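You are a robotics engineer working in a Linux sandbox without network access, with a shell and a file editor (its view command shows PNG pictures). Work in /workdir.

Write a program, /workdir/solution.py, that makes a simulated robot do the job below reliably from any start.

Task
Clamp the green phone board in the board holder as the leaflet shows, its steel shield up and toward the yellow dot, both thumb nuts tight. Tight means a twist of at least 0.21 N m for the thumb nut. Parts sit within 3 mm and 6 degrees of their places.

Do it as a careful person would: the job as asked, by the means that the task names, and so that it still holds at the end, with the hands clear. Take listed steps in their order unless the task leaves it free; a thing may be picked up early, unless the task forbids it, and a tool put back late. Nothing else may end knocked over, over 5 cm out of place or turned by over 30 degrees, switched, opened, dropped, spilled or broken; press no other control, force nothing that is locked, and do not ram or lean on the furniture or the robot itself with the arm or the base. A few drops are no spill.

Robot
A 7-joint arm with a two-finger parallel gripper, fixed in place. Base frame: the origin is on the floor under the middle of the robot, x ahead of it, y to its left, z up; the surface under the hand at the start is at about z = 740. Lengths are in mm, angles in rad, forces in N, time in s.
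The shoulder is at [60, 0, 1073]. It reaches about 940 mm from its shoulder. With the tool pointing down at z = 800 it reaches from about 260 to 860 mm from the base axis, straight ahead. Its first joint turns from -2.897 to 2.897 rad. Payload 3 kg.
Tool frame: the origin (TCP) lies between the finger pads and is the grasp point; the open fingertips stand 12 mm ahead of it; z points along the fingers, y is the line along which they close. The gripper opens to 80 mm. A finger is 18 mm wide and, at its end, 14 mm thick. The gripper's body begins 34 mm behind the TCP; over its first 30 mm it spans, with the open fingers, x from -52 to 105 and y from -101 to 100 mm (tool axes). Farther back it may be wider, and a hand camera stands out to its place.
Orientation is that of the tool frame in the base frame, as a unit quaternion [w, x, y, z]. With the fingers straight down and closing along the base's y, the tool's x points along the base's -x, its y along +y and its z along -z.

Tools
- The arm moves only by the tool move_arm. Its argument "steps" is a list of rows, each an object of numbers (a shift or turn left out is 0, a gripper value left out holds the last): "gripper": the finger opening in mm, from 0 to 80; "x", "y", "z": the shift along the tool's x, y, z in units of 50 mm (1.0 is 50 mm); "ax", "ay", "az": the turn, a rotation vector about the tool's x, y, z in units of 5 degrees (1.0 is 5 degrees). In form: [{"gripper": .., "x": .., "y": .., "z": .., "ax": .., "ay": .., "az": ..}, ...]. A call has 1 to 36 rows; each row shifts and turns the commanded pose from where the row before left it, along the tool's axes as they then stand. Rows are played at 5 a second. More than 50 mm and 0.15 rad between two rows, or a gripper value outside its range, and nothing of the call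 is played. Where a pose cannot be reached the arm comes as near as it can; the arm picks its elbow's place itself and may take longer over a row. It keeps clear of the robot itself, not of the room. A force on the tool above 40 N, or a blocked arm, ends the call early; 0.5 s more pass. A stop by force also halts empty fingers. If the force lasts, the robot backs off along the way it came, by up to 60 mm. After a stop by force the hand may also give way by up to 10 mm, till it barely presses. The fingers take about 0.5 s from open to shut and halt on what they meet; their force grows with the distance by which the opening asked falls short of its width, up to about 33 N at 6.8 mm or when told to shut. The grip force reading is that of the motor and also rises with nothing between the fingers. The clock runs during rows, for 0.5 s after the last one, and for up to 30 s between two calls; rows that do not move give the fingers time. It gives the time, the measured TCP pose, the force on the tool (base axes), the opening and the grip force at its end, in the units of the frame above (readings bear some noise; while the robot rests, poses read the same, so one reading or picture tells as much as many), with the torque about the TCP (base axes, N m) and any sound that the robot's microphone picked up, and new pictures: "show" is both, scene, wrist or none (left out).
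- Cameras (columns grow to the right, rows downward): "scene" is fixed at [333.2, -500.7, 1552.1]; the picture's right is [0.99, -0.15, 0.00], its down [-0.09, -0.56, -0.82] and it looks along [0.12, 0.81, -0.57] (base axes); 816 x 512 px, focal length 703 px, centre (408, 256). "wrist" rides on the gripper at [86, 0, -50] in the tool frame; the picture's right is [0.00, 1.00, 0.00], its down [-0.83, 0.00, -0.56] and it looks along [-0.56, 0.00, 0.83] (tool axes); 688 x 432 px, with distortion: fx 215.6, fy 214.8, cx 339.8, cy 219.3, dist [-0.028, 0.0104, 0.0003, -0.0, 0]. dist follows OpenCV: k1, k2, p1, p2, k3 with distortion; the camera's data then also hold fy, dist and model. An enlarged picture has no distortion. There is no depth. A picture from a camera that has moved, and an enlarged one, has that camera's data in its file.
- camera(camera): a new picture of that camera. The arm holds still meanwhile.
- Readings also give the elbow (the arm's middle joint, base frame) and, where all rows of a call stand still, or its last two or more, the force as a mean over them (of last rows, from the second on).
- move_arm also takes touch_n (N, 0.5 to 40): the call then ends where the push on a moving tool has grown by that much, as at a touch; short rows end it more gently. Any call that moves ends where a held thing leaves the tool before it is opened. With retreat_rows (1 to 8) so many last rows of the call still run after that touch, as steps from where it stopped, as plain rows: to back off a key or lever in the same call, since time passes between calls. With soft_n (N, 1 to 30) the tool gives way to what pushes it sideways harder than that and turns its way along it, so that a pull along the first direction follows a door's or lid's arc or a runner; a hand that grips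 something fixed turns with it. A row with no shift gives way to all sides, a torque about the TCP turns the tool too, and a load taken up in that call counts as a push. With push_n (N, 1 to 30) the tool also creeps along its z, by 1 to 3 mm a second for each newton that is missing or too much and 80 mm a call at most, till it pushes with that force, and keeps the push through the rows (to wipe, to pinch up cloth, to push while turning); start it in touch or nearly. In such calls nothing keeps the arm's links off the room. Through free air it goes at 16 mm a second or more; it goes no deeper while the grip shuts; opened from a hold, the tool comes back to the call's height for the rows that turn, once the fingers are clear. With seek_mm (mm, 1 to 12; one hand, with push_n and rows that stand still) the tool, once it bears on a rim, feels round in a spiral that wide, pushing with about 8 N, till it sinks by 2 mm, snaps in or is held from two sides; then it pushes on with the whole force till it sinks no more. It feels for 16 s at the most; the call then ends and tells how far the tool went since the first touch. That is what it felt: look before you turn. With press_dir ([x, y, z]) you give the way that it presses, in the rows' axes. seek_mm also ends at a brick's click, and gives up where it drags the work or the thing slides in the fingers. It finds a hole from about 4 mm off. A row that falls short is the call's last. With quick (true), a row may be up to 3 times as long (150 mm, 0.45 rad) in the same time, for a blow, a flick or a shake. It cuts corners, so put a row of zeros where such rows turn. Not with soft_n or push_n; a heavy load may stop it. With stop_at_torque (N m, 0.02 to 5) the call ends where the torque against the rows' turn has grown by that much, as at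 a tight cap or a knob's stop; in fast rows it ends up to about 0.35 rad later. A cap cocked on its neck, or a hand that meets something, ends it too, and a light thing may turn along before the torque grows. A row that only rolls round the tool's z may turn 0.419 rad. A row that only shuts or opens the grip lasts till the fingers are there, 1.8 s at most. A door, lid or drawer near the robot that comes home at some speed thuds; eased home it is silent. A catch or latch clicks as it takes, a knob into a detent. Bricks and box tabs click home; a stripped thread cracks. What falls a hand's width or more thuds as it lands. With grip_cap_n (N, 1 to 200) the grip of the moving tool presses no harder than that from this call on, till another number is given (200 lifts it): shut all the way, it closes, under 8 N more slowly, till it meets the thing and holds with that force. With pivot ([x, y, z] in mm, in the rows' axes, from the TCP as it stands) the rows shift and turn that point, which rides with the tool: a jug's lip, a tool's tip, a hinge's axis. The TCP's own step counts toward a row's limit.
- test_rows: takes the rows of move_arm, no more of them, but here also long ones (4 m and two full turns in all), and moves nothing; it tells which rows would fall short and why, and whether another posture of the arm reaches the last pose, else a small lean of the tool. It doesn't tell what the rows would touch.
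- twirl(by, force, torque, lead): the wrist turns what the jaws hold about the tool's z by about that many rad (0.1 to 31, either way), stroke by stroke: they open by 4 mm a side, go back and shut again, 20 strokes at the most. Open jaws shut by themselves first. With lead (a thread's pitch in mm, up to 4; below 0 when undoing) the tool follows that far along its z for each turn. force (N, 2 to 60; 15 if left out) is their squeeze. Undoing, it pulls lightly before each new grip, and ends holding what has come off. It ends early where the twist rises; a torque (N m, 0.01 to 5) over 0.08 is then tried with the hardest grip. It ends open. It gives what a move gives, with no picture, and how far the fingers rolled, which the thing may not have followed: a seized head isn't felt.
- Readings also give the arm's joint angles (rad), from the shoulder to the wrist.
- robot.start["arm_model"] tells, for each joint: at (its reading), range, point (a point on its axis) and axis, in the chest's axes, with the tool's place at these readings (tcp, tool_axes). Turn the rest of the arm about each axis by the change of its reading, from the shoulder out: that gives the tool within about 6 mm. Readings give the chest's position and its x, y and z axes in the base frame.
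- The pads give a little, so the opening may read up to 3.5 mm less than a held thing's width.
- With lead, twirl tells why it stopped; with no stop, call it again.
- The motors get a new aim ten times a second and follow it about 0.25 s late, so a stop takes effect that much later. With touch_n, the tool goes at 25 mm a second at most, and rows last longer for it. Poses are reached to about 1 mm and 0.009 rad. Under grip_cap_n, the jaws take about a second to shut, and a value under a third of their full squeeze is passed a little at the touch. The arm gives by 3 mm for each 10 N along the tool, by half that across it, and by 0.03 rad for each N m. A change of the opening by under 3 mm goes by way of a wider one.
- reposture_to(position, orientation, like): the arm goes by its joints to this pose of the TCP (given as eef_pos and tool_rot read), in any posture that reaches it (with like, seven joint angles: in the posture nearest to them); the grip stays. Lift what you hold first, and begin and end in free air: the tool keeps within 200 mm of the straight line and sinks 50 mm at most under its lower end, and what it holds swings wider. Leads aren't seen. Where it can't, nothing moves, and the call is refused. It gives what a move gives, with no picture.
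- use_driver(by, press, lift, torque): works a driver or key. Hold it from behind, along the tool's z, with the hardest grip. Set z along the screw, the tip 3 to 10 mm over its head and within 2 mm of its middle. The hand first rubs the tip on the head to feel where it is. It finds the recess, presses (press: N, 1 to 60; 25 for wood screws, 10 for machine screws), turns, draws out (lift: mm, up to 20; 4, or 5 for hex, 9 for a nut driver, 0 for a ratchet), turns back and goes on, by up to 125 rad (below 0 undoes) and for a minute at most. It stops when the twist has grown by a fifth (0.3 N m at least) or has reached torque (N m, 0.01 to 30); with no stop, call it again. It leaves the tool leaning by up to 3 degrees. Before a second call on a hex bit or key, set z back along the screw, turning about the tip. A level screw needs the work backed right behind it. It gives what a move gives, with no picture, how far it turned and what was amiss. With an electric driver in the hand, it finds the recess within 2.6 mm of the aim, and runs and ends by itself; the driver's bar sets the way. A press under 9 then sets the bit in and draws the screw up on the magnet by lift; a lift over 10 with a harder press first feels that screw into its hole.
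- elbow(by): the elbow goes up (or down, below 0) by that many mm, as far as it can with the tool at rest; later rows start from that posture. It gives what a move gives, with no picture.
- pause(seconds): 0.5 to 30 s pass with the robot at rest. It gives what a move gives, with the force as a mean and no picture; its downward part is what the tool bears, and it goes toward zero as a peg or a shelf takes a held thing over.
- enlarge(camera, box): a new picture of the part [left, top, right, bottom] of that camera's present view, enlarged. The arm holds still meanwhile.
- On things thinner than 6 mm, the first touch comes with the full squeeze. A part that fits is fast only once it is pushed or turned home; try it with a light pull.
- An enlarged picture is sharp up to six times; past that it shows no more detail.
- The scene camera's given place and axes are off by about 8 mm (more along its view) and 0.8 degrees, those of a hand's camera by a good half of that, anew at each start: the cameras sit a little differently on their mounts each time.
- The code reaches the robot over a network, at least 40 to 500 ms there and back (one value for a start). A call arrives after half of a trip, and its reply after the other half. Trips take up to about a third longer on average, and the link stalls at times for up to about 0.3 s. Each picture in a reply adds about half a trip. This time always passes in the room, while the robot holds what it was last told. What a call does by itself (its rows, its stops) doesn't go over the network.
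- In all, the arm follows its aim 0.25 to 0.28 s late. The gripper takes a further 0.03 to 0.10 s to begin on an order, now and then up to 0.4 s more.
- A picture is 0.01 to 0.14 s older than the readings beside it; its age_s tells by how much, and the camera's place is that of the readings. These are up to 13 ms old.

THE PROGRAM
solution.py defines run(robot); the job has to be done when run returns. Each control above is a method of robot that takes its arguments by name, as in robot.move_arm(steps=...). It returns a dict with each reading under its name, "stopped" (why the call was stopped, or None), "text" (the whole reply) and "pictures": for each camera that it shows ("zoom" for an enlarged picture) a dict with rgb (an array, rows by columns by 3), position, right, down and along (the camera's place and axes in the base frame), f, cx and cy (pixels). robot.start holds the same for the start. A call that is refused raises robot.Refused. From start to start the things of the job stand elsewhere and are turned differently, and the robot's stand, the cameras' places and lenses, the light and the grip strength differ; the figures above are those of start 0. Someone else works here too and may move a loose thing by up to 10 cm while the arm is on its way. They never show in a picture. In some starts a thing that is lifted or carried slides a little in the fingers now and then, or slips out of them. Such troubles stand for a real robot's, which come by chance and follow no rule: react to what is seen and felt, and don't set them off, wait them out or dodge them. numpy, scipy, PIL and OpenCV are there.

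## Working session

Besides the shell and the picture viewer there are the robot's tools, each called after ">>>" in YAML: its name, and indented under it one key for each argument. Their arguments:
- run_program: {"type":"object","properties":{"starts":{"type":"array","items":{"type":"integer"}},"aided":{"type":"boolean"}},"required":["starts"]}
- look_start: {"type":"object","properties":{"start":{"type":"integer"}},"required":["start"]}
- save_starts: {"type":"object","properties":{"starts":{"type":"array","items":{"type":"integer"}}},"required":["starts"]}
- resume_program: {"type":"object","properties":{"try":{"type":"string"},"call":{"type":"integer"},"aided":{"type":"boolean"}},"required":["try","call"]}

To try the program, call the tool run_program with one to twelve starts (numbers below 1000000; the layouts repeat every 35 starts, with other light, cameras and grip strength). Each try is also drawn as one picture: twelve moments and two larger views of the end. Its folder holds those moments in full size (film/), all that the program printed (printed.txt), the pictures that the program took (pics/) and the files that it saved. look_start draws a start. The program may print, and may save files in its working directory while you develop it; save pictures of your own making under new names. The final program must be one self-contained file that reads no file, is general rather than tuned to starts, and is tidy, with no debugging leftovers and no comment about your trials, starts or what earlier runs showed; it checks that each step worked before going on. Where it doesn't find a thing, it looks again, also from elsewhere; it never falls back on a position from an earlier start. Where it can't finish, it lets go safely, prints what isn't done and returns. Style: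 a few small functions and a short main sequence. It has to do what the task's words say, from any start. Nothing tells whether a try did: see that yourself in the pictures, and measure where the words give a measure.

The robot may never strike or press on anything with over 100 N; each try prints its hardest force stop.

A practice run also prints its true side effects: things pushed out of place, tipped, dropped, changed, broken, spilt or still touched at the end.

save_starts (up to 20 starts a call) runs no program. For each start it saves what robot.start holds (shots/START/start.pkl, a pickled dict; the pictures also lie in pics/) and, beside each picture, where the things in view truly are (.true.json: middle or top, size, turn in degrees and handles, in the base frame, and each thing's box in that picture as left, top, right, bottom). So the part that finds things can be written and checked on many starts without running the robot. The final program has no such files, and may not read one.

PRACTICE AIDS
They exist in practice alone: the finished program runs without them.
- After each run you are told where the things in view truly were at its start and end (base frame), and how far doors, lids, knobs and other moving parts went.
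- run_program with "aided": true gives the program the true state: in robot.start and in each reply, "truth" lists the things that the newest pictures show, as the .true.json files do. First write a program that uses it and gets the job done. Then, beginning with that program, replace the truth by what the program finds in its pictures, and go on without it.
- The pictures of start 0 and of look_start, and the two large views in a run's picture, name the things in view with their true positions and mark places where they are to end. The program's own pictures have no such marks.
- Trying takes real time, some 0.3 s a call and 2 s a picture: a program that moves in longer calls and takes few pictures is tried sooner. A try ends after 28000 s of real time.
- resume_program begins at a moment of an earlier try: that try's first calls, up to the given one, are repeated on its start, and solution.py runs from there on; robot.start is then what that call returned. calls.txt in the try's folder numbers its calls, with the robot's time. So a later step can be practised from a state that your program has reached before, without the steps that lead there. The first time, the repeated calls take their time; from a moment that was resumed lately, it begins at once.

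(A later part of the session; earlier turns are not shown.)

View /workdir/view/a.png

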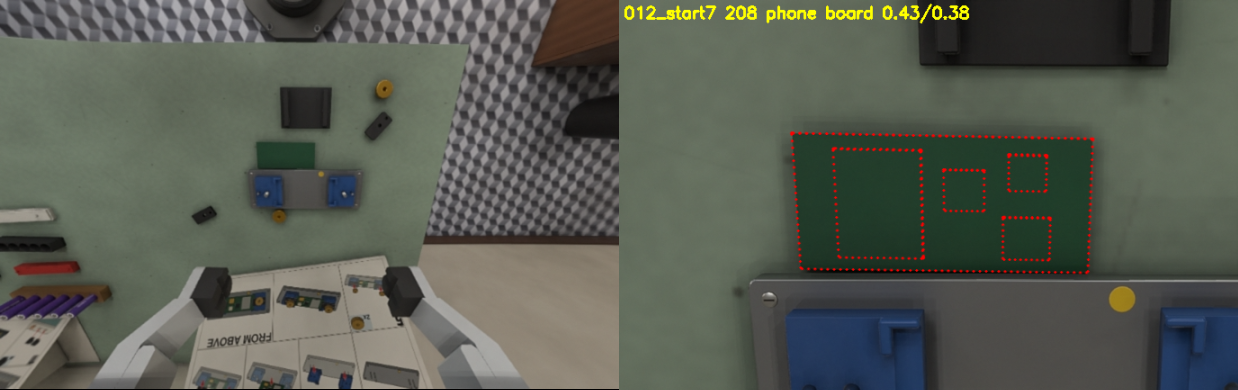

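```bash
cd /workdir && ls -la . src tools && wc -l src/*.py && cat src/a_geom.py src/b_view.py src/c_shape.py src/c_things.py
```

```text
.:
total 88
drwxr-xr-x  9 agent agent  4096 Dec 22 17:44 .
drwxr-xr-x 22 root  root   4096 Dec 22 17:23 ..
drwxr-xr-x  2 agent agent  4096 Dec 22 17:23 pics
drwxr-xr-x 49 agent agent  4096 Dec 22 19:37 runs
drwxr-xr-x 22 agent agent  4096 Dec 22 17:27 shots
-rw-r--r--  1 agent agent 50702 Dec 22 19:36 solution.py
drwxr-xr-x  2 agent agent  4096 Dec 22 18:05 src
drwxr-xr-x  3 agent agent  4096 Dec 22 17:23 start0
drwxr-xr-x  2 agent agent  4096 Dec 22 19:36 tools
drwxr-xr-x  2 agent agent  4096 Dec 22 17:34 view

src:
total 80
drwxr-xr-x 2 agent agent 4096 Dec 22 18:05 .
drwxr-xr-x 9 agent agent 4096 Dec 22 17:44 ..
-rw-r--r-- 1 agent agent 1126 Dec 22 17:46 a_geom.py
-rw-r--r-- 1 agent agent 4673 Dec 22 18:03 b_view.py
-rw-r--r-- 1 agent agent 4356 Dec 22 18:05 c_shape.py
-rw-r--r-- 1 agent agent 2853 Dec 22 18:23 c_things.py
-rw-r--r-- 1 agent agent 5332 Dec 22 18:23 d_fit.py
-rw-r--r-- 1 agent agent 5011 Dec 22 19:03 e_arm.py
-rw-r--r-- 1 agent agent 9332 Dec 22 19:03 f_bench.py
-rw-r--r-- 1 agent agent 4261 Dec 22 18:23 g_plan.py
-rw-r--r-- 1 agent agent 5537 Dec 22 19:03 h_hand.py
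-rw-r--r-- 1 agent agent 3118 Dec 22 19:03 i_nut.py

tools:
total 94424
drwxr-xr-x 2 agent agent     4096 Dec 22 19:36 .
drwxr-xr-x 9 agent agent     4096 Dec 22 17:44 ..
-rw-r--r-- 1 agent agent     2416 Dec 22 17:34 ba0.py
-rw-r--r-- 1 agent agent     1418 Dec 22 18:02 boards.pkl
-rw-r--r-- 1 agent agent     1256 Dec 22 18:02 boards2.pkl
-rwxr-xr-x 1 agent agent      172 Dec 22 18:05 build.sh
-rw-r--r-- 1 agent agent 96568223 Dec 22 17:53 bundle.pkl
-rw-r--r-- 1 agent agent     2577 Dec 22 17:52 bundle.py
-rw-r--r-- 1 agent agent     6127 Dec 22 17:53 bundle2.pkl
-rw-r--r-- 1 agent agent     4463 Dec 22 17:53 bundle2.py
-rw-r--r-- 1 agent agent     2714 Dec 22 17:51 cal6.pkl
-rw-r--r-- 1 agent agent     1003 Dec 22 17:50 cal6.py
-rw-r--r-- 1 agent agent      857 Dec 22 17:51 cal7.py
-rw-r--r-- 1 agent agent     1988 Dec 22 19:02 dbg.py
-rw-r--r-- 1 agent agent     1036 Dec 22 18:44 e1.py
-rw-r--r-- 1 agent agent     1468 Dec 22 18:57 e2.py
-rw-r--r-- 1 agent agent      919 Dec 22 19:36 e3.py
-rwxr-xr-x 1 agent agent      116 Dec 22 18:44 exp.sh
-rw-r--r-- 1 agent agent     9922 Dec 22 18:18 layouts.pkl
-rwxr-xr-x 1 agent agent      323 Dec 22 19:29 lg.sh
-rw-r--r-- 1 agent agent      586 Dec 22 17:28 mont.py
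-rw-r--r-- 1 agent agent     2155 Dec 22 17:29 mot.py
-rw-r--r-- 1 agent agent     2310 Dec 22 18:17 plan_stats.py
-rw-r--r-- 1 agent agent     1022 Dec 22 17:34 rect0.py
-rw-r--r-- 1 agent agent     4184 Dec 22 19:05 wrap.py
   60 src/a_geom.py
   85 src/b_view.py
   90 src/c_shape.py
   41 src/c_things.py
   95 src/d_fit.py
  118 src/e_arm.py
  178 src/f_bench.py
   83 src/g_plan.py
  129 src/h_hand.py
   77 src/i_nut.py
  956 total
import functools
import itertools
from typing import NamedTuple

import cv2
import numpy as np
from scipy.spatial.transform import Rotation

TABLE_Z = 740.0
SHOULDER = np.array([60.0, 0.0, 1073.0])


# ---------------------------------------------------------------- poses (4 x 4, mm)

def pose(shift=(0, 0, 0), turn=(0, 0, 0)):
    T = np.eye(4)
    T[:3, :3] = Rotation.from_rotvec(turn).as_matrix()
    T[:3, 3] = shift
    return T


def flat(x=0.0, y=0.0, z=0.0, yaw=0.0):
    return pose((x, y, z), (0, 0, yaw))


def inv(T):
    return np.linalg.inv(T)


def apply(T, points):
    return np.asarray(points) @ T[:3, :3].T + T[:3, 3]


def turn_of(T):
    return Rotation.from_matrix(T[:3, :3]).as_rotvec()


def yaw_of(T):
    return np.arctan2(T[1, 0], T[0, 0])


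def tilt_of(T):
    return np.arccos(np.clip(T[2, 2], -1, 1))


def apart(A, B):
    return np.linalg.norm(A[:3, 3] - B[:3, 3])


def raised(T, height):
    return flat(z=height) @ T


def unit(v):
    return v / np.maximum(np.linalg.norm(v, axis=-1, keepdims=True), 1e-9)


CAMERA_IN_TOOL = pose((86.2, 0, -51.6), (0, -0.597, 0)) @ flat(yaw=np.pi / 2)


# ---------------------------------------------------------------- pictures

class View:
    """A picture with its camera; mount corrects the camera's reported pose."""

    def __init__(self, picture, mount=np.eye(4), opening=80):
        self.picture, self.mount, self.opening = picture, mount, opening
        self.reported = np.eye(4)
        axes = np.column_stack([picture["right"], picture["down"], picture["along"]])
        self.reported[:3, :3] = Rotation.from_matrix(axes).as_matrix()
        self.reported[:3, 3] = picture["position"]
        self.image = (picture["rgb"].astype(np.float32) / 128) ** 2.2 + 0.04
        self.size = np.array(self.image.shape[1::-1])

    @property
    def camera(self):
        return self.reported @ self.mount

    def project(self, points):
        p = self.picture
        local = apply(inv(self.camera), points)
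        x, y = np.moveaxis(local[..., :2] / np.maximum(local[..., 2:], 1e-3), -1, 0)
        k1, k2, p1, p2, k3 = p.get("dist", np.zeros(5))
        r2 = np.minimum(x * x + y * y, 9)
        radial = 1 + r2 * (k1 + r2 * (k2 + r2 * k3))
        x, y = x * radial + 2 * p1 * x * y + p2 * (r2 + 2 * x * x), y * radial + 2 * p2 * x * y + p1 * (r2 + 2 * y * y)
        return np.stack([p["f"] * x + p["cx"], p.get("fy", p["f"]) * y + p["cy"]], -1)

    def shows(self, pixels, margin=0):
        return np.all((pixels > margin) & (pixels < self.size - margin), -1)

    def sample(self, pixels):
        at = np.clip(pixels - 0.5, -10, 10000).astype(np.float32)
        return cv2.remap(self.image, at[..., 0], at[..., 1], cv2.INTER_LINEAR, borderMode=cv2.BORDER_REPLICATE)


class TopMap:
    """A picture redrawn as seen from above at one height, sorted by colour against the table's."""

    def __init__(self, view, middle, half, z, step):
        self.z, self.step, self.corner = z, step, np.asarray(middle[:2]) - half
        ticks = np.arange(0, 2 * half, step)
        self.points = np.stack(np.broadcast_arrays(*np.meshgrid(ticks, ticks), 0), -1) + [*self.corner, z]
        pixels = view.project(self.points)
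        self.seen = view.shows(pixels)
        r, g, b = np.moveaxis(np.log(view.sample(pixels)), -1, 0) / 2.2
        greenish = self.seen & (r - g < -0.04) & (r - g > -0.45) & (b - g < 0.03) & (b - g > -0.4)
        table = [np.median(c[greenish]) if greenish.any() else 0 for c in (r - g, b - g, g)]
        red, blue, light = r - g - table[0], b - g - table[1], g - table[2]
        colours = {
            "table": (np.hypot(red, blue) < 0.1) & (light > -0.7),
            "blue": (blue > 0.36) & (blue - red > 0.42),
            "brass": (blue < -0.3) & (red > 0.1),
            "green": (red < -0.22) & (blue < 0.1),
            "grey": (red > 0.04) & (blue > 0.02) & (red + blue > 0.17) & (abs(red - blue) < 0.25),
            "black": (light < -0.45) & (red > 0.0) & (blue > 0.0) & (abs(red - blue) < 0.25)}
        near_green = cv2.blur(colours["green"].astype(np.float32), 2 * (int(70 / step),)) > 0.06
        colours["green"] = near_green & ~(colours["table"] | colours["black"] | colours["blue"])
        self.masks = {name: (mask & self.seen).astype(np.float32) for name, mask in colours.items()}

    def at(self, mask, points):
        cell = np.clip(np.round((points[..., :2] - self.corner) / self.step).astype(int), 0, len(mask) - 1)
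        return mask[cell[..., 1], cell[..., 0]]

    def share(self, mask, size, yaw, ring=0.0):
        """For each place, how much of a rectangle there (or of a ring round it) the mask covers."""
        reach = int((np.hypot(*size) / 2 + 1.5 * ring) / self.step) + 1
        x, y = np.meshgrid(*2 * [np.arange(-reach, reach + 1) * self.step])
        c, s = np.cos(yaw), np.sin(yaw)
        beyond = np.maximum(abs(c * x + s * y) - size[0] / 2, abs(c * y - s * x) - size[1] / 2)
        kernel = ((beyond > ring / 3) & (beyond < ring) if ring else beyond < 0).astype(np.float32)
        return cv2.filter2D(mask, -1, kernel / kernel.sum(), borderType=cv2.BORDER_CONSTANT)

    def rectangles(self, inside, outside, size, count, turns=24):
        """The best matches of a rectangle, as (score, pose)."""
        yaws = np.arange(turns) * np.pi / turns
        scores = np.array([self.share(inside, size, a) * self.share(outside, size, a, 9 + self.step) for a in yaws])
        best, found = scores.max(0), []
        for _ in range(count):
            row, col = np.unravel_index(best.argmax(), best.shape)
            found.append((best[row, col], flat(*self.points[row, col], yaws[scores[:, row, col].argmax()])))
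            best[np.linalg.norm(self.points - self.points[row, col], axis=-1) < 0.9 * min(size)] = -1
        return found


# ---------------------------------------------------------------- shapes

def box(x0, x1, y0, y1, z0, z1):
    return np.array([(x0, y0), (x1, y0), (x1, y1), (x0, y1)], float), z0, z1


def polygon(x, y, radius, sides, z0, z1):
    a = (np.arange(sides) + 0.5) * 2 * np.pi / sides
    return np.column_stack([x + radius * np.cos(a), y + radius * np.sin(a)]), z0, z1


class Shape:
    """Upright convex prisms. Those in `drawn`, and the level circles, give the edges sought in pictures."""

    def __init__(self, drawn=(), plain=(), circles=(), spacing=1.5, rounding=0.5, bevelled=False):
        self.bevelled = bevelled
        self.faces = [self.planes(*prism) for prism in (*drawn, *plain)]
        edges = [self.prism_edges(*prism, spacing, rounding) for prism in drawn]
        edges += [self.circle_edges(*circle) for circle in circles]
        self.edges = np.concatenate(edges) if edges else None
        self.on_circle = np.concatenate([np.full(len(e), k >= len(drawn)) for k, e in enumerate(edges)] or [[]])
        self.skin = np.concatenate([self.prism_edges(*prism, np.ptp(prism[0]) ** 0.5 / 2, 0)[:, 0] for prism in (*drawn, *plain)])
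        self.low, self.high = self.skin.min(0), self.skin.max(0)
        self.size = self.high - self.low
        self.corners = np.array(list(itertools.product(*zip(self.low, self.high))))

    @staticmethod
    def planes(outline, z0, z1):
        along = unit(np.roll(outline, -1, 0) - outline)
        normals = np.column_stack([along[:, 1], -along[:, 0], 0 * along[:, 0]])
        return np.vstack([normals, (0, 0, 1), (0, 0, -1)]), np.r_[(normals[:, :2] * outline).sum(1), z1, -z0]

    @classmethod
    def prism_edges(cls, outline, z0, z1, spacing, rounding):
        """Rows of (point, direction, normal of one face, normal of the other)."""
        normals, rows = cls.planes(outline, z0, z1)[0], []
        for k, (a, b) in enumerate(zip(outline, np.roll(outline, -1, 0))):
            lines = [((*a, z1), (*b, z1), normals[-2]), ((*a, z0), (*b, z0), normals[-1])]
            if rounding < 1:
                lines.append(((*a, z0), (*a, z1), normals[(k - 1) % len(outline)]))
            for start, end, other in lines:
                span = np.subtract(end, start)
                length = np.linalg.norm(span)
                rows += [(start + span * s / length, span / length, normals[k], other)
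                         for s in np.linspace(rounding, length - rounding, int(length / spacing) + 2)]
        return np.array(rows)

    @staticmethod
    def circle_edges(x, y, z, radius):
        angles = np.arange(28) * 2 * np.pi / 28
        return np.array([((x + radius * c, y + radius * s, z), (-s, c, 0), (0, 0, 1), (0, 0, 1))
                         for c, s in zip(np.cos(angles), np.sin(angles))])

    def distance(self, points):
        return np.min([(points @ normals.T - offsets).max(-1) for normals, offsets in self.faces], 0)

    def hides(self, points, eye, grown):
        hidden = np.zeros(len(points), bool)
        for normals, offsets in self.faces:
            rate = (eye - points) @ normals.T
            cross = (offsets + grown - points @ normals.T) / np.where(abs(rate) < 1e-9, 1e-9, rate)
            enter, leave = np.where(rate < 0, cross, 0).max(1), np.where(rate < 0, 1, cross).min(1)
            hidden |= np.maximum(enter, 0) < np.minimum(leave, 1)
        return hidden


class Thing(NamedTuple):
    shape: Shape
    T: np.ndarray


def gap(a, b):
    """The room between two things, below zero where they overlap."""
    a_in_b = inv(b.T) @ a.T
    corners = apply(a_in_b, a.shape.corners)
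    coarse = np.maximum(corners.min(0) - b.shape.high, b.shape.low - corners.max(0)).max()
    if coarse > 20:
        return coarse
    return min(b.shape.distance(apply(a_in_b, a.shape.skin)).min(), a.shape.distance(apply(inv(a_in_b), b.shape.skin)).min())


@functools.cache
def hand_shape(opening):
    w = opening / 2
    fingers = [box(-x, x, *sorted((side * (w + y0), side * (w + y1))), z0, z1) for side in (-1, 1) for x, y0, y1, z0, z1 in
               ((9, 0, 14.7, -6, 12), (9.5, 7, 21, -15, -6), (10.5, 10, 26, -34, -15))]
    body = [box(-30, 30, -104, 104, -130, -32), box(-55, -30, -18, 18, -85, -39), box(-50, 50, -50, 50, -260, -100)]
    return Shape(plain=fingers + body), Shape(plain=fingers + body + [box(30, 108, -17, 17, -95, -32)])


# ---------------------------------------------------------------- the holder and its parts

class Part(Shape):
    """A loose part. grips: (heading, width, places along the pads); bites: how far below top the fingertips reach;
    lookalikes: turns that look the same from afar; entry: its height over the base where it starts into its seat."""

    def __init__(self, name, colour, lookalikes, grips, top, bites, entry, **shape):
        super().__init__(**shape)
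        self.name, self.colour, self.lookalikes = name, colour, np.radians(lookalikes)
        self.grips, self.top, self.bites, self.entry = grips, top, bites, entry


def both_ways(heading, width, places):
    return [(heading + turn, width, places) for turn in (0, np.pi)]


BASE_Z, STUD_X, STUD_TOP = TABLE_Z + 12, 72.0, 35.0
BASE = Shape([box(-111.8, 111.8, -39.85, 39.85, -12, -0.2)],
             [polygon(side * x, 0, r, 6, 0, h) for side in (-1, 1) for x, r, h in ((STUD_X, 3.3, STUD_TOP), (88, 2.8, 24))],
             [(x, y, 0.3, 2.7) for x in (-104.3, 104.3) for y in (-32, 32)], spacing=3, rounding=4, bevelled=True)
STAND = Shape([box(-44, 44, -33, 33, 0, 3)], [box(x - 4, x + 4, -30, 30, 3, 12) for x in (-34, 34)], spacing=2.5, rounding=2)
LEAFLET = Shape(plain=[box(-330, 330, -7, 150, 0, 310)])

BLOCK = Part("jaw block", "blue", (0, 90, 180, 270),
             both_ways(0, 57.8, (0, 6, -6, 12, -12, 17, -17)) + both_ways(np.pi / 2, 50, (0, 7, -7, 14, -14, 20, -20)),
             top=12.1, bites=(9.5, 6.5), entry=STUD_TOP,
             drawn=[box(-14.5, 25, -28.9, 28.9, 0, 13.6), box(-25, -14.5, -28.9, 28.9, 0, 12.1)],
             plain=[box(x0, x1, *sorted((side * y, side * 28.9)), 12, 18) for side in (-1, 1) for x0, x1, y in ((-25, -14.5, 25.5), (-14.5, -10, 15))],
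             circles=[(2, 0, 13.6, 3.35), (18, 0, 13.6, 2.85)])
BOARD = Part("phone board", "green", (0, 180), both_ways(0, 50, (0, 7, -7, 14, -14, 22, -22, 30, -30, 40, -40)),
             top=1.6, bites=(7, 4, 1.5), entry=18,
             drawn=[box(-55, 55, -25, 25, 1.3, 1.6), box(-39.9, -8.2, -19.8, 19.9, 1.6, 4.4), box(0, 15, -1.9, 13, 1.6, 3),
                    box(24.1, 38, 6.1, 18.9, 1.6, 5.5), box(22.1, 39.9, -19.9, -4.1, 1.6, 3.7)],
             plain=[box(-55, 55, -25, 25, 0, 1.3)], spacing=2.5)
BAR = Part("clamp bar", "black", (0, 180), both_ways(0, 23.8, (0, 4, -4, 8, -8, 13, -13, 18, -18)) + both_ways(np.pi / 2, 47.8, (0, 5, -5, 9, -9)),
           top=8, bites=(6.5, 4), entry=STUD_TOP,
           drawn=[box(-23.9, 23.9, -11.9, 11.9, 0, 8)], circles=[(2, 0, 8, 3.35), (18, 0, 8, 2.85)], rounding=3)
NUT = Part("thumb nut", "brass", (0, 10, 20), [(k * np.pi / 6, 27, (0, -3)) for k in range(12)], top=14, bites=(9, 6.5), entry=STUD_TOP,
           drawn=[polygon(0, 0, 14, 12, 5, 13.9)], plain=[polygon(0, 0, 6, 6, 0, 5)], circles=[(0, 0, 14, 3.35)], rounding=0.9)
```

```bash
cd /workdir && cat src/d_fit.py src/e_arm.py src/f_bench.py
```

```text
# ---------------------------------------------------------------- fitting shapes to pictures

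class Fit(NamedTuple):
    T: np.ndarray
    outline: float      # share of the visible edges that the picture shows
    circles: float      # the same for holes and marks; where none show, a little less than the outline's
    mount: np.ndarray


def visible_edges(view, shape, T, others):
    eye = apply(inv(T), view.camera[:3, 3])
    points = shape.edges[:, 0]
    facing = np.einsum("nk,nfk->nf", unit(eye - points), shape.edges[:, 2:])
    keep = (facing.max(1) > 0.05) & view.shows(view.project(apply(T, points)), 4) & ~shape.hides(points, eye, -0.1)
    if shape.bevelled:
        keep &= shape.on_circle | ((facing[:, 0] < 0.05) & (points[:, 2] > shape.low[2]))
    hand = Thing(hand_shape(view.opening)[0], view.reported @ inv(CAMERA_IN_TOOL))
    for other in (*others, hand):
        there = inv(other.T) @ T
        keep &= ~other.shape.hides(apply(there, points), apply(there, eye), 0.4)
        if other.shape is BASE:
            keep &= ~shape.on_circle | (BASE.distance(apply(there, points)) > 3)
    return keep


def edge_candidates(view, points, directions, reach):
    """Across each projected edge point, the four best steps in colour: their offsets (mm) and strengths."""
    pixels = view.project(points)
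    along = unit(view.project(points + 0.1 * directions) - pixels)
    across = along[:, ::-1] * [-1, 1]
    scale = view.picture["f"] / apply(inv(view.camera), points)[:, 2]
    step = np.maximum(reach * scale / 24, 0.3)
    line = pixels[:, None] + (np.arange(-26, 27) * step[:, None])[..., None] * across[:, None]
    half = (np.maximum(step, 0.9)[:, None] * across)[:, None]
    left, right = (sum(view.sample(line + k * along[:, None] + side * half) for k in (-2, -1, 0, 1, 2)) for side in (-1, 1))
    g = np.linalg.norm((right - left) / (right + left).mean(1, keepdims=True), axis=-1)
    before, middle, after = g[:, :-2], g[:, 1:-1], g[:, 2:]
    peaks = np.where((middle > before) & (middle >= after), middle, 0)
    offsets = np.arange(-25, 26) + 0.5 * (before - after) / np.minimum(before - 2 * middle + after, -1e-6)
    best = np.argsort(-peaks, axis=1)[:, :4]
    peaks = np.take_along_axis(peaks, best, 1)
    strengths = peaks ** 2 / (peaks ** 2 + 0.07 ** 2) * (0.6 + 0.4 * peaks / (peaks[:, :1] + 1e-6))
    return pixels, across / scale[:, None], np.take_along_axis(offsets, best, 1) * (step / scale)[:, None], strengths, scale


def agreement(offsets, strengths, predicted, tolerance):
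    """For each trial and edge point, the best candidate's weight and its offset."""
    weights = strengths * np.exp(-0.5 * ((offsets - predicted[..., None]) / tolerance[:, None]) ** 2)
    best = weights.argmax(-1)[..., None]
    return np.take_along_axis(weights, best, -1)[..., 0], np.take_along_axis(np.broadcast_to(offsets, weights.shape), best, -1)[..., 0]


def fit(shape, T, views, spread, reaches, others=(), mount_spread=None):
    """Moves a shape from T till its edges lie on the pictures'. spread: how far off T may be (3 shifts, 3 turns, own axes)."""
    spread = np.r_[spread, mount_spread] if mount_spread is not None else np.array(spread, float)
    mount, x, random = views[0].mount, np.zeros(len(spread)), np.random.default_rng(0)

    def placed(x):
        v = x * spread
        if len(v) > 6:
            for view in views:
                view.mount = mount @ pose(v[6:9], v[9:])
        return T @ pose(v[:3], v[3:6])

    for level, reach in enumerate(reaches):
        rows = []
        for view in views:
            now = placed(x)
            keep = visible_edges(view, shape, now, others)
            if keep.sum() < 12:
                continue
            points = shape.edges[keep, 0]
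            pixels, across, offsets, strengths, scale = edge_candidates(view, apply(now, points), shape.edges[keep, 1] @ now[:3, :3].T, reach)
            slopes = [((view.project(apply(placed(x + 0.01 * e), points)) - pixels) * across).sum(1) * 100 for e in np.eye(len(x))]
            rows.append((np.transpose(slopes), offsets, strengths, scale, shape.on_circle[keep]))
        if not rows:
            return Fit(placed(0 * x), 0.0, 0.0, mount)
        slopes, offsets, strengths, scale, on_circle = map(np.concatenate, zip(*rows))
        trials = np.zeros((1, len(x)))
        if level == 0:
            scatter = np.minimum(1, 0.4 * reach / (np.sqrt((slopes ** 2).mean(0)) + 1e-9))
            trials = np.vstack([trials, random.normal(size=(40, len(x))) * scatter])
        for share in (0.3, 0.2, 0.14, 0.1, 0.1):
            tolerance = np.maximum(share * reach, 0.8 / scale)
            weights, targets = agreement(offsets, strengths, trials @ slopes.T, tolerance)
            trust = weights / (4 * tolerance ** 2)
            normal = (slopes.T * trust[:, None]) @ slopes + np.eye(len(x))
            trials = np.linalg.solve(normal, ((trust * targets) @ slopes - x)[..., None])[..., 0]
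        best = trials[(weights.sum(1) - 0.5 * ((x + trials) ** 2).sum(1)).argmax()]
        x = x + best
    met = agreement(offsets, strengths, slopes @ best, np.maximum(0.3, 1.2 / scale))[0]
    outline = met[~on_circle].sum() / max((~on_circle).sum(), 20)
    return Fit(placed(x), outline, met[on_circle].mean() if on_circle.sum() > 13 else outline - 0.05, views[0].mount)


# ---------------------------------------------------------------- the arm

class Trouble(Exception):
    """A step did not work out."""


def hand_pose(position, heading, pitch=0.0, roll=0.0):
    """The tool pointing down, its camera looking along heading; a pitch above zero swings the fingers toward the camera."""
    return flat(*position, heading) @ pose(turn=(0, np.pi, 0)) @ pose(turn=(0, pitch, 0)) @ pose(turn=(roll, 0, 0))


def bearing(point):
    return np.arctan2(*(point[:2] - SHOULDER[:2])[::-1])


def wrist_turn(T):
    """How far the last joint stands from the middle of its range."""
    return (yaw_of(T) - bearing(apply(T, (0, 0, -207))) - np.pi / 4) % (2 * np.pi) - np.pi


def reachable(T, spare=0.0):
    x, y, z = apply(inv(T), SHOULDER)
    return 300 < np.hypot(z + 207, np.hypot(x, y) - 88) < 715 - spare and abs(wrist_turn(T)) < 2.68


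def within_reach(T):
    """The pose, drawn toward the robot as far as the arm needs."""
    for _ in range(30):
        if not reachable(T, 10):
            T = pose(apply(flat(yaw=bearing(T[:3, 3])), (-10, 0, 0))) @ T
    return T


def path(A, B, step):
    """Poses on the straight way from A to B, turning the way round that the wrist allows."""
    swing = wrist_turn(B) - wrist_turn(A) + bearing(apply(B, (0, 0, -207))) - bearing(apply(A, (0, 0, -207)))
    lean = turn_of(inv(flat(yaw=swing) @ A) @ B)
    count = int(max(apart(A, B) / step, (abs(swing) + np.linalg.norm(lean)) / 0.135)) + 1
    poses = []
    for t in np.linspace(0, 1, count + 1):
        poses.append(flat(yaw=t * swing) @ A @ pose(turn=t * lean))
        poses[-1][:3, 3] = (1 - t) * A[:3, 3] + t * B[:3, 3]
    return poses


def rows_along(poses):
    steps = [inv(a) @ b for a, b in zip(poses, poses[1:])]
    return [dict(zip(("x", "y", "z", "ax", "ay", "az"), map(float, (*s[:3, 3] / 50, *np.degrees(turn_of(s)) / 5)))) for s in steps]


class Arm:
    """The robot's calls in terms of tool poses, reckoned in the frame of the hand camera's readings."""

    def __init__(self, robot):
        self.robot, self.mount, self.offset = robot, np.eye(4), np.zeros(3)
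        self.note(robot.start)

    def note(self, reply):
        w, x, y, z = reply["tool_rot"]
        self.reply, self.opening = reply, reply["gripper_width"]
        self.T = pose(reply["eef_pos"] + self.offset, Rotation.from_quat((x, y, z, w)).as_rotvec())
        return reply["stopped"]

    def play(self, rows, **options):
        """Plays rows of any number; returns why they were stopped, or None."""
        for first in range(0, len(rows), 36):
            if self.note(self.robot.move_arm(steps=rows[first:first + 36], **options)):
                return self.reply["stopped"]
        return None

    def move(self, *targets, step=40):
        poses = [self.T]
        for target in targets:
            poses += path(poses[-1], target, step)[1:]
        stopped = self.play(rows_along(poses) + [{"z": 0.0}] * 2)
        if stopped or apart(self.T, targets[-1]) > 8:
            raise Trouble(f"the arm did not get to its pose ({stopped})")

    def settle(self, target):
        """Goes to a pose close by, and corrects till it is met."""
        for _ in range(4):
            self.move(target)
            if apart(self.T, target) < 0.55:
                return

    def feel(self, target, force, step=4):
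        """Goes up or down toward the target till something pushes back; returns how far it fell short."""
        way = np.sign(target[2, 3] - self.T[2, 3])
        self.play(rows_along(path(self.T, target, step)), touch_n=force)
        return way * (target[2, 3] - self.T[2, 3])

    def grip(self, opening):
        self.play([{"gripper": float(opening)}, {"z": 0.0}])

    def look(self, points=None):
        """A picture from the hand camera, enlarged round the given points if there are any."""
        if points is None:
            picture = self.robot.camera(camera="wrist")["pictures"]["wrist"]
        else:
            lens = View(self.robot.start["pictures"]["wrist"], self.mount)
            lens.reported = self.T @ CAMERA_IN_TOOL
            pixels = np.clip(lens.project(points), 0, lens.size)
            half = max(*(np.ptp(pixels, axis=0) / lens.size / 2 + 0.012), 1 / 12) * lens.size
            middle = np.clip((pixels.min(0) + pixels.max(0)) / 2, half, lens.size - half)
            frame = np.clip([middle - half, middle + half], 0, lens.size)
            picture = self.robot.enlarge(camera="wrist", box=[int(v) for v in frame.flat])["pictures"]["zoom"]
        view = View(picture, self.mount, round(self.opening))
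        self.T = view.reported @ inv(CAMERA_IN_TOOL)
        self.offset = self.T[:3, 3] - self.reply["eef_pos"]
        return view


def viewpoint(point, heading, height, back, pitch=0.0, roll=0.0):
    """The tool pose that puts the camera so high above a point and so far back from it."""
    T = hand_pose(apply(flat(*point, heading), (-back, 0, height)), heading, pitch, roll)
    return T @ pose(-CAMERA_IN_TOOL[:3, 3])


# ---------------------------------------------------------------- finding things

CLEAR_Z = TABLE_Z + 92
LOOKOUTS = ((0, 0, 0), (130, -30, 0.5), (-130, -30, -0.5), (0, -120, 0.9))    # shift and turn from the base
BASE_VIEWS = ((-1.0, 125, 70, 0, 0), (0.2, 190, 90, 0, 0.3), (1.2, 210, 0, 0.45, 0), (2.1, 125, 70, 0, 0), (3.2, 190, 60, 0, -0.3))
LYING = (4, 4, 0.01, 1e-4, 1e-4, 0.1)
ANYHOW = (5, 5, 5, 0.12, 0.12, 0.1)


def merit(found):
    return found.outline + found.circles


def convincing(found):
    return found.outline > 0.58 and found.circles > 0.58


def around(thing, margin):
    """The corners of a box with a margin round a thing."""
    shape = thing.shape
    return apply(thing.T, shape.corners + margin * np.sign(shape.corners - shape.corners.mean(0)) * [1, 1, 0.3])


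def lookout(base, x=0, y=0, turn=0):
    return within_reach(viewpoint(apply(base, (x, y, 0)), yaw_of(base) + np.pi / 2 + turn, 370, 110, 0.26))


def facing_robot(T):
    return T if (T - pose(SHOULDER))[:2, 3] @ T[:2, 1] > 0 else T @ flat(yaw=np.pi)


def find_base(arm):
    """Looks for the holder's plate with the scene camera, and then at each likely place with the hand camera."""
    for _ in range(3):
        top = TopMap(View(arm.robot.camera(camera="scene")["pictures"]["scene"]), SHOULDER, 950, BASE_Z, 4)
        for _, guess in top.rectangles(top.masks["grey"], top.masks["table"], BASE.size[:2], 3, 36):
            arm.move(raised(arm.T, max(0, TABLE_Z + 330 - arm.T[2, 3])), lookout(facing_robot(guess)))
            near = TopMap(arm.look(), guess[:3, 3], 230, BASE_Z, 2)
            guess = facing_robot(near.rectangles(near.masks["grey"], 1 - near.masks["grey"], BASE.size[:2], 1, 60)[0][1])
            view = arm.look(around(Thing(BASE, guess), 25))
            found = fit_base(guess, [view])
            if found.outline > 0.6 and found.circles > 0.3:
                return found, view
    raise Trouble("the board holder is not to be seen")


def fit_base(T, views):
    return fit(BASE, T, views, (8, 8, 0.01, 1e-5, 1e-5, 0.03), (12, 6, 3, 1.5, 1.2), mount_spread=(3, 3, 9, 0.009, 0.009, 0.009))


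def measure_base(arm):
    """Views the plate from all sides: that gives its pose and how the hand camera sits on its mount."""
    found, view = find_base(arm)
    views, middle = [view], found.T[:3, 3]
    for heading, *stance in BASE_VIEWS:
        arm.mount = found.mount
        arm.move(within_reach(viewpoint(middle, bearing(middle) + heading, *stance)))
        views.append(arm.look(around(Thing(BASE, found.T), 15)))
        found = fit_base(found.T, views)
    if found.outline < 0.65:
        raise Trouble("the views of the board holder do not agree")
    arm.mount = found.mount
    return found.T


def find_leaflet(view, base):
    """The leaflet leans back from the straight edge where the table's colour ends behind the holder."""
    top = TopMap(view, base[:3, 3], 420, TABLE_Z, 2)
    strip = np.stack(np.meshgrid(np.arange(-150, 151, 6), np.arange(2, 30, 3), 0), -1).reshape(-1, 3)
    edges = [base @ flat(0, y, -12, turn) for y in range(70, 340, 3) for turn in np.arange(-0.6, 0.61, 0.03)]
    edge = max(edges, key=lambda T: np.mean(top.at(top.masks["table"], apply(T, strip * [1, -1, 1])) - top.at(top.masks["table"], apply(T, strip))))
    return Thing(LEAFLET, edge @ pose(turn=(-0.42, 0, 0)))


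def find_dot(view, base):
    """Toward which end of the plate the yellow dot lies: 1 or -1."""
    top = TopMap(view, base[:3, 3], 120, BASE_Z, 1)
    on_plate = apply(inv(base), top.points[top.masks["brass"] > 0])
    on_plate = on_plate[np.all(abs(on_plate[:, :2]) < (60, 37), 1)]
    if len(on_plate) < 25:
        raise Trouble("the yellow dot is not to be seen")
    return np.sign(np.median(on_plate[:, 0]))


def recognise(part, guess, view, others):
    """The part's pose near a guess: lying flat on the table or, failing that, tilted or on top of something."""
    ray = (view.camera - guess)[:3, 3] / (view.camera - guess)[2, 3]
    level = [flat(*guess[:2, 3], TABLE_Z, yaw_of(guess) + turn) for turn in part.lookalikes]
    tilts = [pose(turn=turn) for turn in ((0, 0, 0), (0.3, 0, 0), (-0.3, 0, 0), (0, 0.15, 0), (0, -0.15, 0))]
    stages = [([pose(ray * height + shift * guess[:3, 0]) @ T @ tilt for T in level for tilt in tilts], ANYHOW)
              for height, shift in ((7, 0), (7, 15), (7, -15), (20, 0), (32, 0))]
    for starts, spread in [(level, LYING)] * (part is not BOARD) + stages:
        found = max((fit(part, T, [view], spread, (8, 4, 2, 1.2), others) for T in starts), key=merit)
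        if convincing(found):
            return found.T
    return None


class Bench:
    """What is known to stand on the table."""

    def __init__(self, arm):
        self.arm, self.base = arm, measure_base(arm)
        self.seated, self.loose, self.stand, self.top = [], [], None, None
        arm.move(lookout(self.base))
        self.leaflet = find_leaflet(arm.look(), self.base)
        dot = find_dot(arm.look(around(Thing(BASE, self.base), 5)), self.base)
        ends = [self.base @ flat(yaw=turn) for turn in (0, np.pi)]
        self.seats = {BLOCK: [end @ flat(STUD_X - 2) for end in ends],
                      BOARD: [ends[int(dot > 0)] @ flat(z=12.1)],
                      BAR: [end @ flat(STUD_X - 2, 0, 13.7) for end in ends],
                      NUT: [end @ flat(STUD_X, 0, 21.7) for end in ends]}

    def free_seats(self, part):
        return [T for T in self.seats[part] if not any(thing.shape is part and apart(thing.T, T) < 20 for thing in self.seated)]

    def in_seat(self, thing):
        """Whether a part is level at one of its seats; a nut may still stand high on its stud."""
        off = min((inv(seat) @ thing.T for seat in self.seats[thing.shape]), key=lambda T: np.linalg.norm(T[:3, 3]))
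        placed = np.hypot(*off[:2, 3]) < 2.5 and tilt_of(off) < 0.07
        return placed and (abs(off[2, 3]) < 12 if thing.shape is NUT else abs(off[2, 3]) < 2.2 and abs(yaw_of(off)) < 0.09)

    def knows(self, part, T, within):
        """Whether a known part of this kind is near the line of sight to a pose."""
        eye = apply(self.arm.T, CAMERA_IN_TOOL[:3, 3])
        return any(thing.shape is part and np.linalg.norm(np.cross(thing.T[:3, 3] - eye, unit(T[:3, 3] - eye))) < within for thing in self.things())

    def things(self, but=None):
        return [thing for thing in (Thing(BASE, self.base), self.leaflet, self.stand, *self.seated, *self.loose) if thing and thing is not but]

    def travel(self, target):
        """Goes up, across and down to a pose; turns the hand over the holder where the straight way nears the leaflet."""
        start, end = (raised(T, max(0, CLEAR_Z - T[2, 3])) for T in (self.arm.T, target))
        hand = hand_shape(80)[1]
        room = [gap(Thing(hand, T), self.leaflet) if reachable(T) else -99 for T in path(start, end, 25)]
        if min(room) > min(15, room[0] - 2, room[-1] - 2):
            return self.arm.move(start, end, target)
        hub = apply(self.base, (0, -100, max(start[2, 3], end[2, 3]) - BASE_Z))
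        self.arm.move(start, *(pose(hub, turn_of(T)) for T in (start, end)), end, target)

    def search(self, part):
        """Adds the loose parts of one kind that the last lookout shows."""
        mask, missing = self.top.masks[part.colour], len(self.free_seats(part))
        for score, guess in self.top.rectangles(mask, 1 - mask, part.size[:2], 6, 1 if part is NUT else 24):
            if missing and score > 0.45 and not self.knows(part, guess, 0.75 * part.size[1]):
                T = recognise(part, guess, self.arm.look(around(Thing(part, guess), 25)), self.things())
                if T is not None and not self.knows(part, T, 12):
                    self.loose.append(Thing(part, T))
                    missing -= 1

    def search_stand(self):
        """The stand on which the board lies, and which it may hide for the most part."""
        black = self.top.masks["black"]
        for _, guess in self.top.rectangles(np.maximum(black, 0.6 * self.top.masks["green"]), 1 - black, STAND.size[:2], 3):
            view = self.arm.look(around(Thing(STAND, guess), 25))
            starts = [flat(*guess[:2, 3], TABLE_Z, yaw_of(guess)) @ flat(x, y) for x in (-12, 0, 12) for y in (-12, 0, 12)]
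            found = max((fit(STAND, T, [view], LYING, (8, 4, 2), self.things()) for T in starts), key=merit)
            if found.outline > 0.5:
                return Thing(STAND, found.T)
        return None

    def survey(self, wanted):
        """Finds the loose parts afresh, from one lookout after another till the wanted kind is among them."""
        self.loose = []
        for shift in LOOKOUTS:
            self.travel(lookout(self.base, *shift))
            self.arm.grip(80)
            self.top = TopMap(self.arm.look(), apply(self.base, (0, -40, 0)), 450, TABLE_Z + 10, 2)
            before_leaflet = apply(inv(self.leaflet.T), self.top.points)[..., 1] < 0
            self.top.masks = {name: mask * before_leaflet for name, mask in self.top.masks.items()}
            for part in self.seats:
                self.search(part)
            self.stand = self.stand or self.search_stand()
            if any(thing.shape is wanted for thing in self.loose):
                return
        raise Trouble(f"no loose {wanted.name} is to be seen")
```

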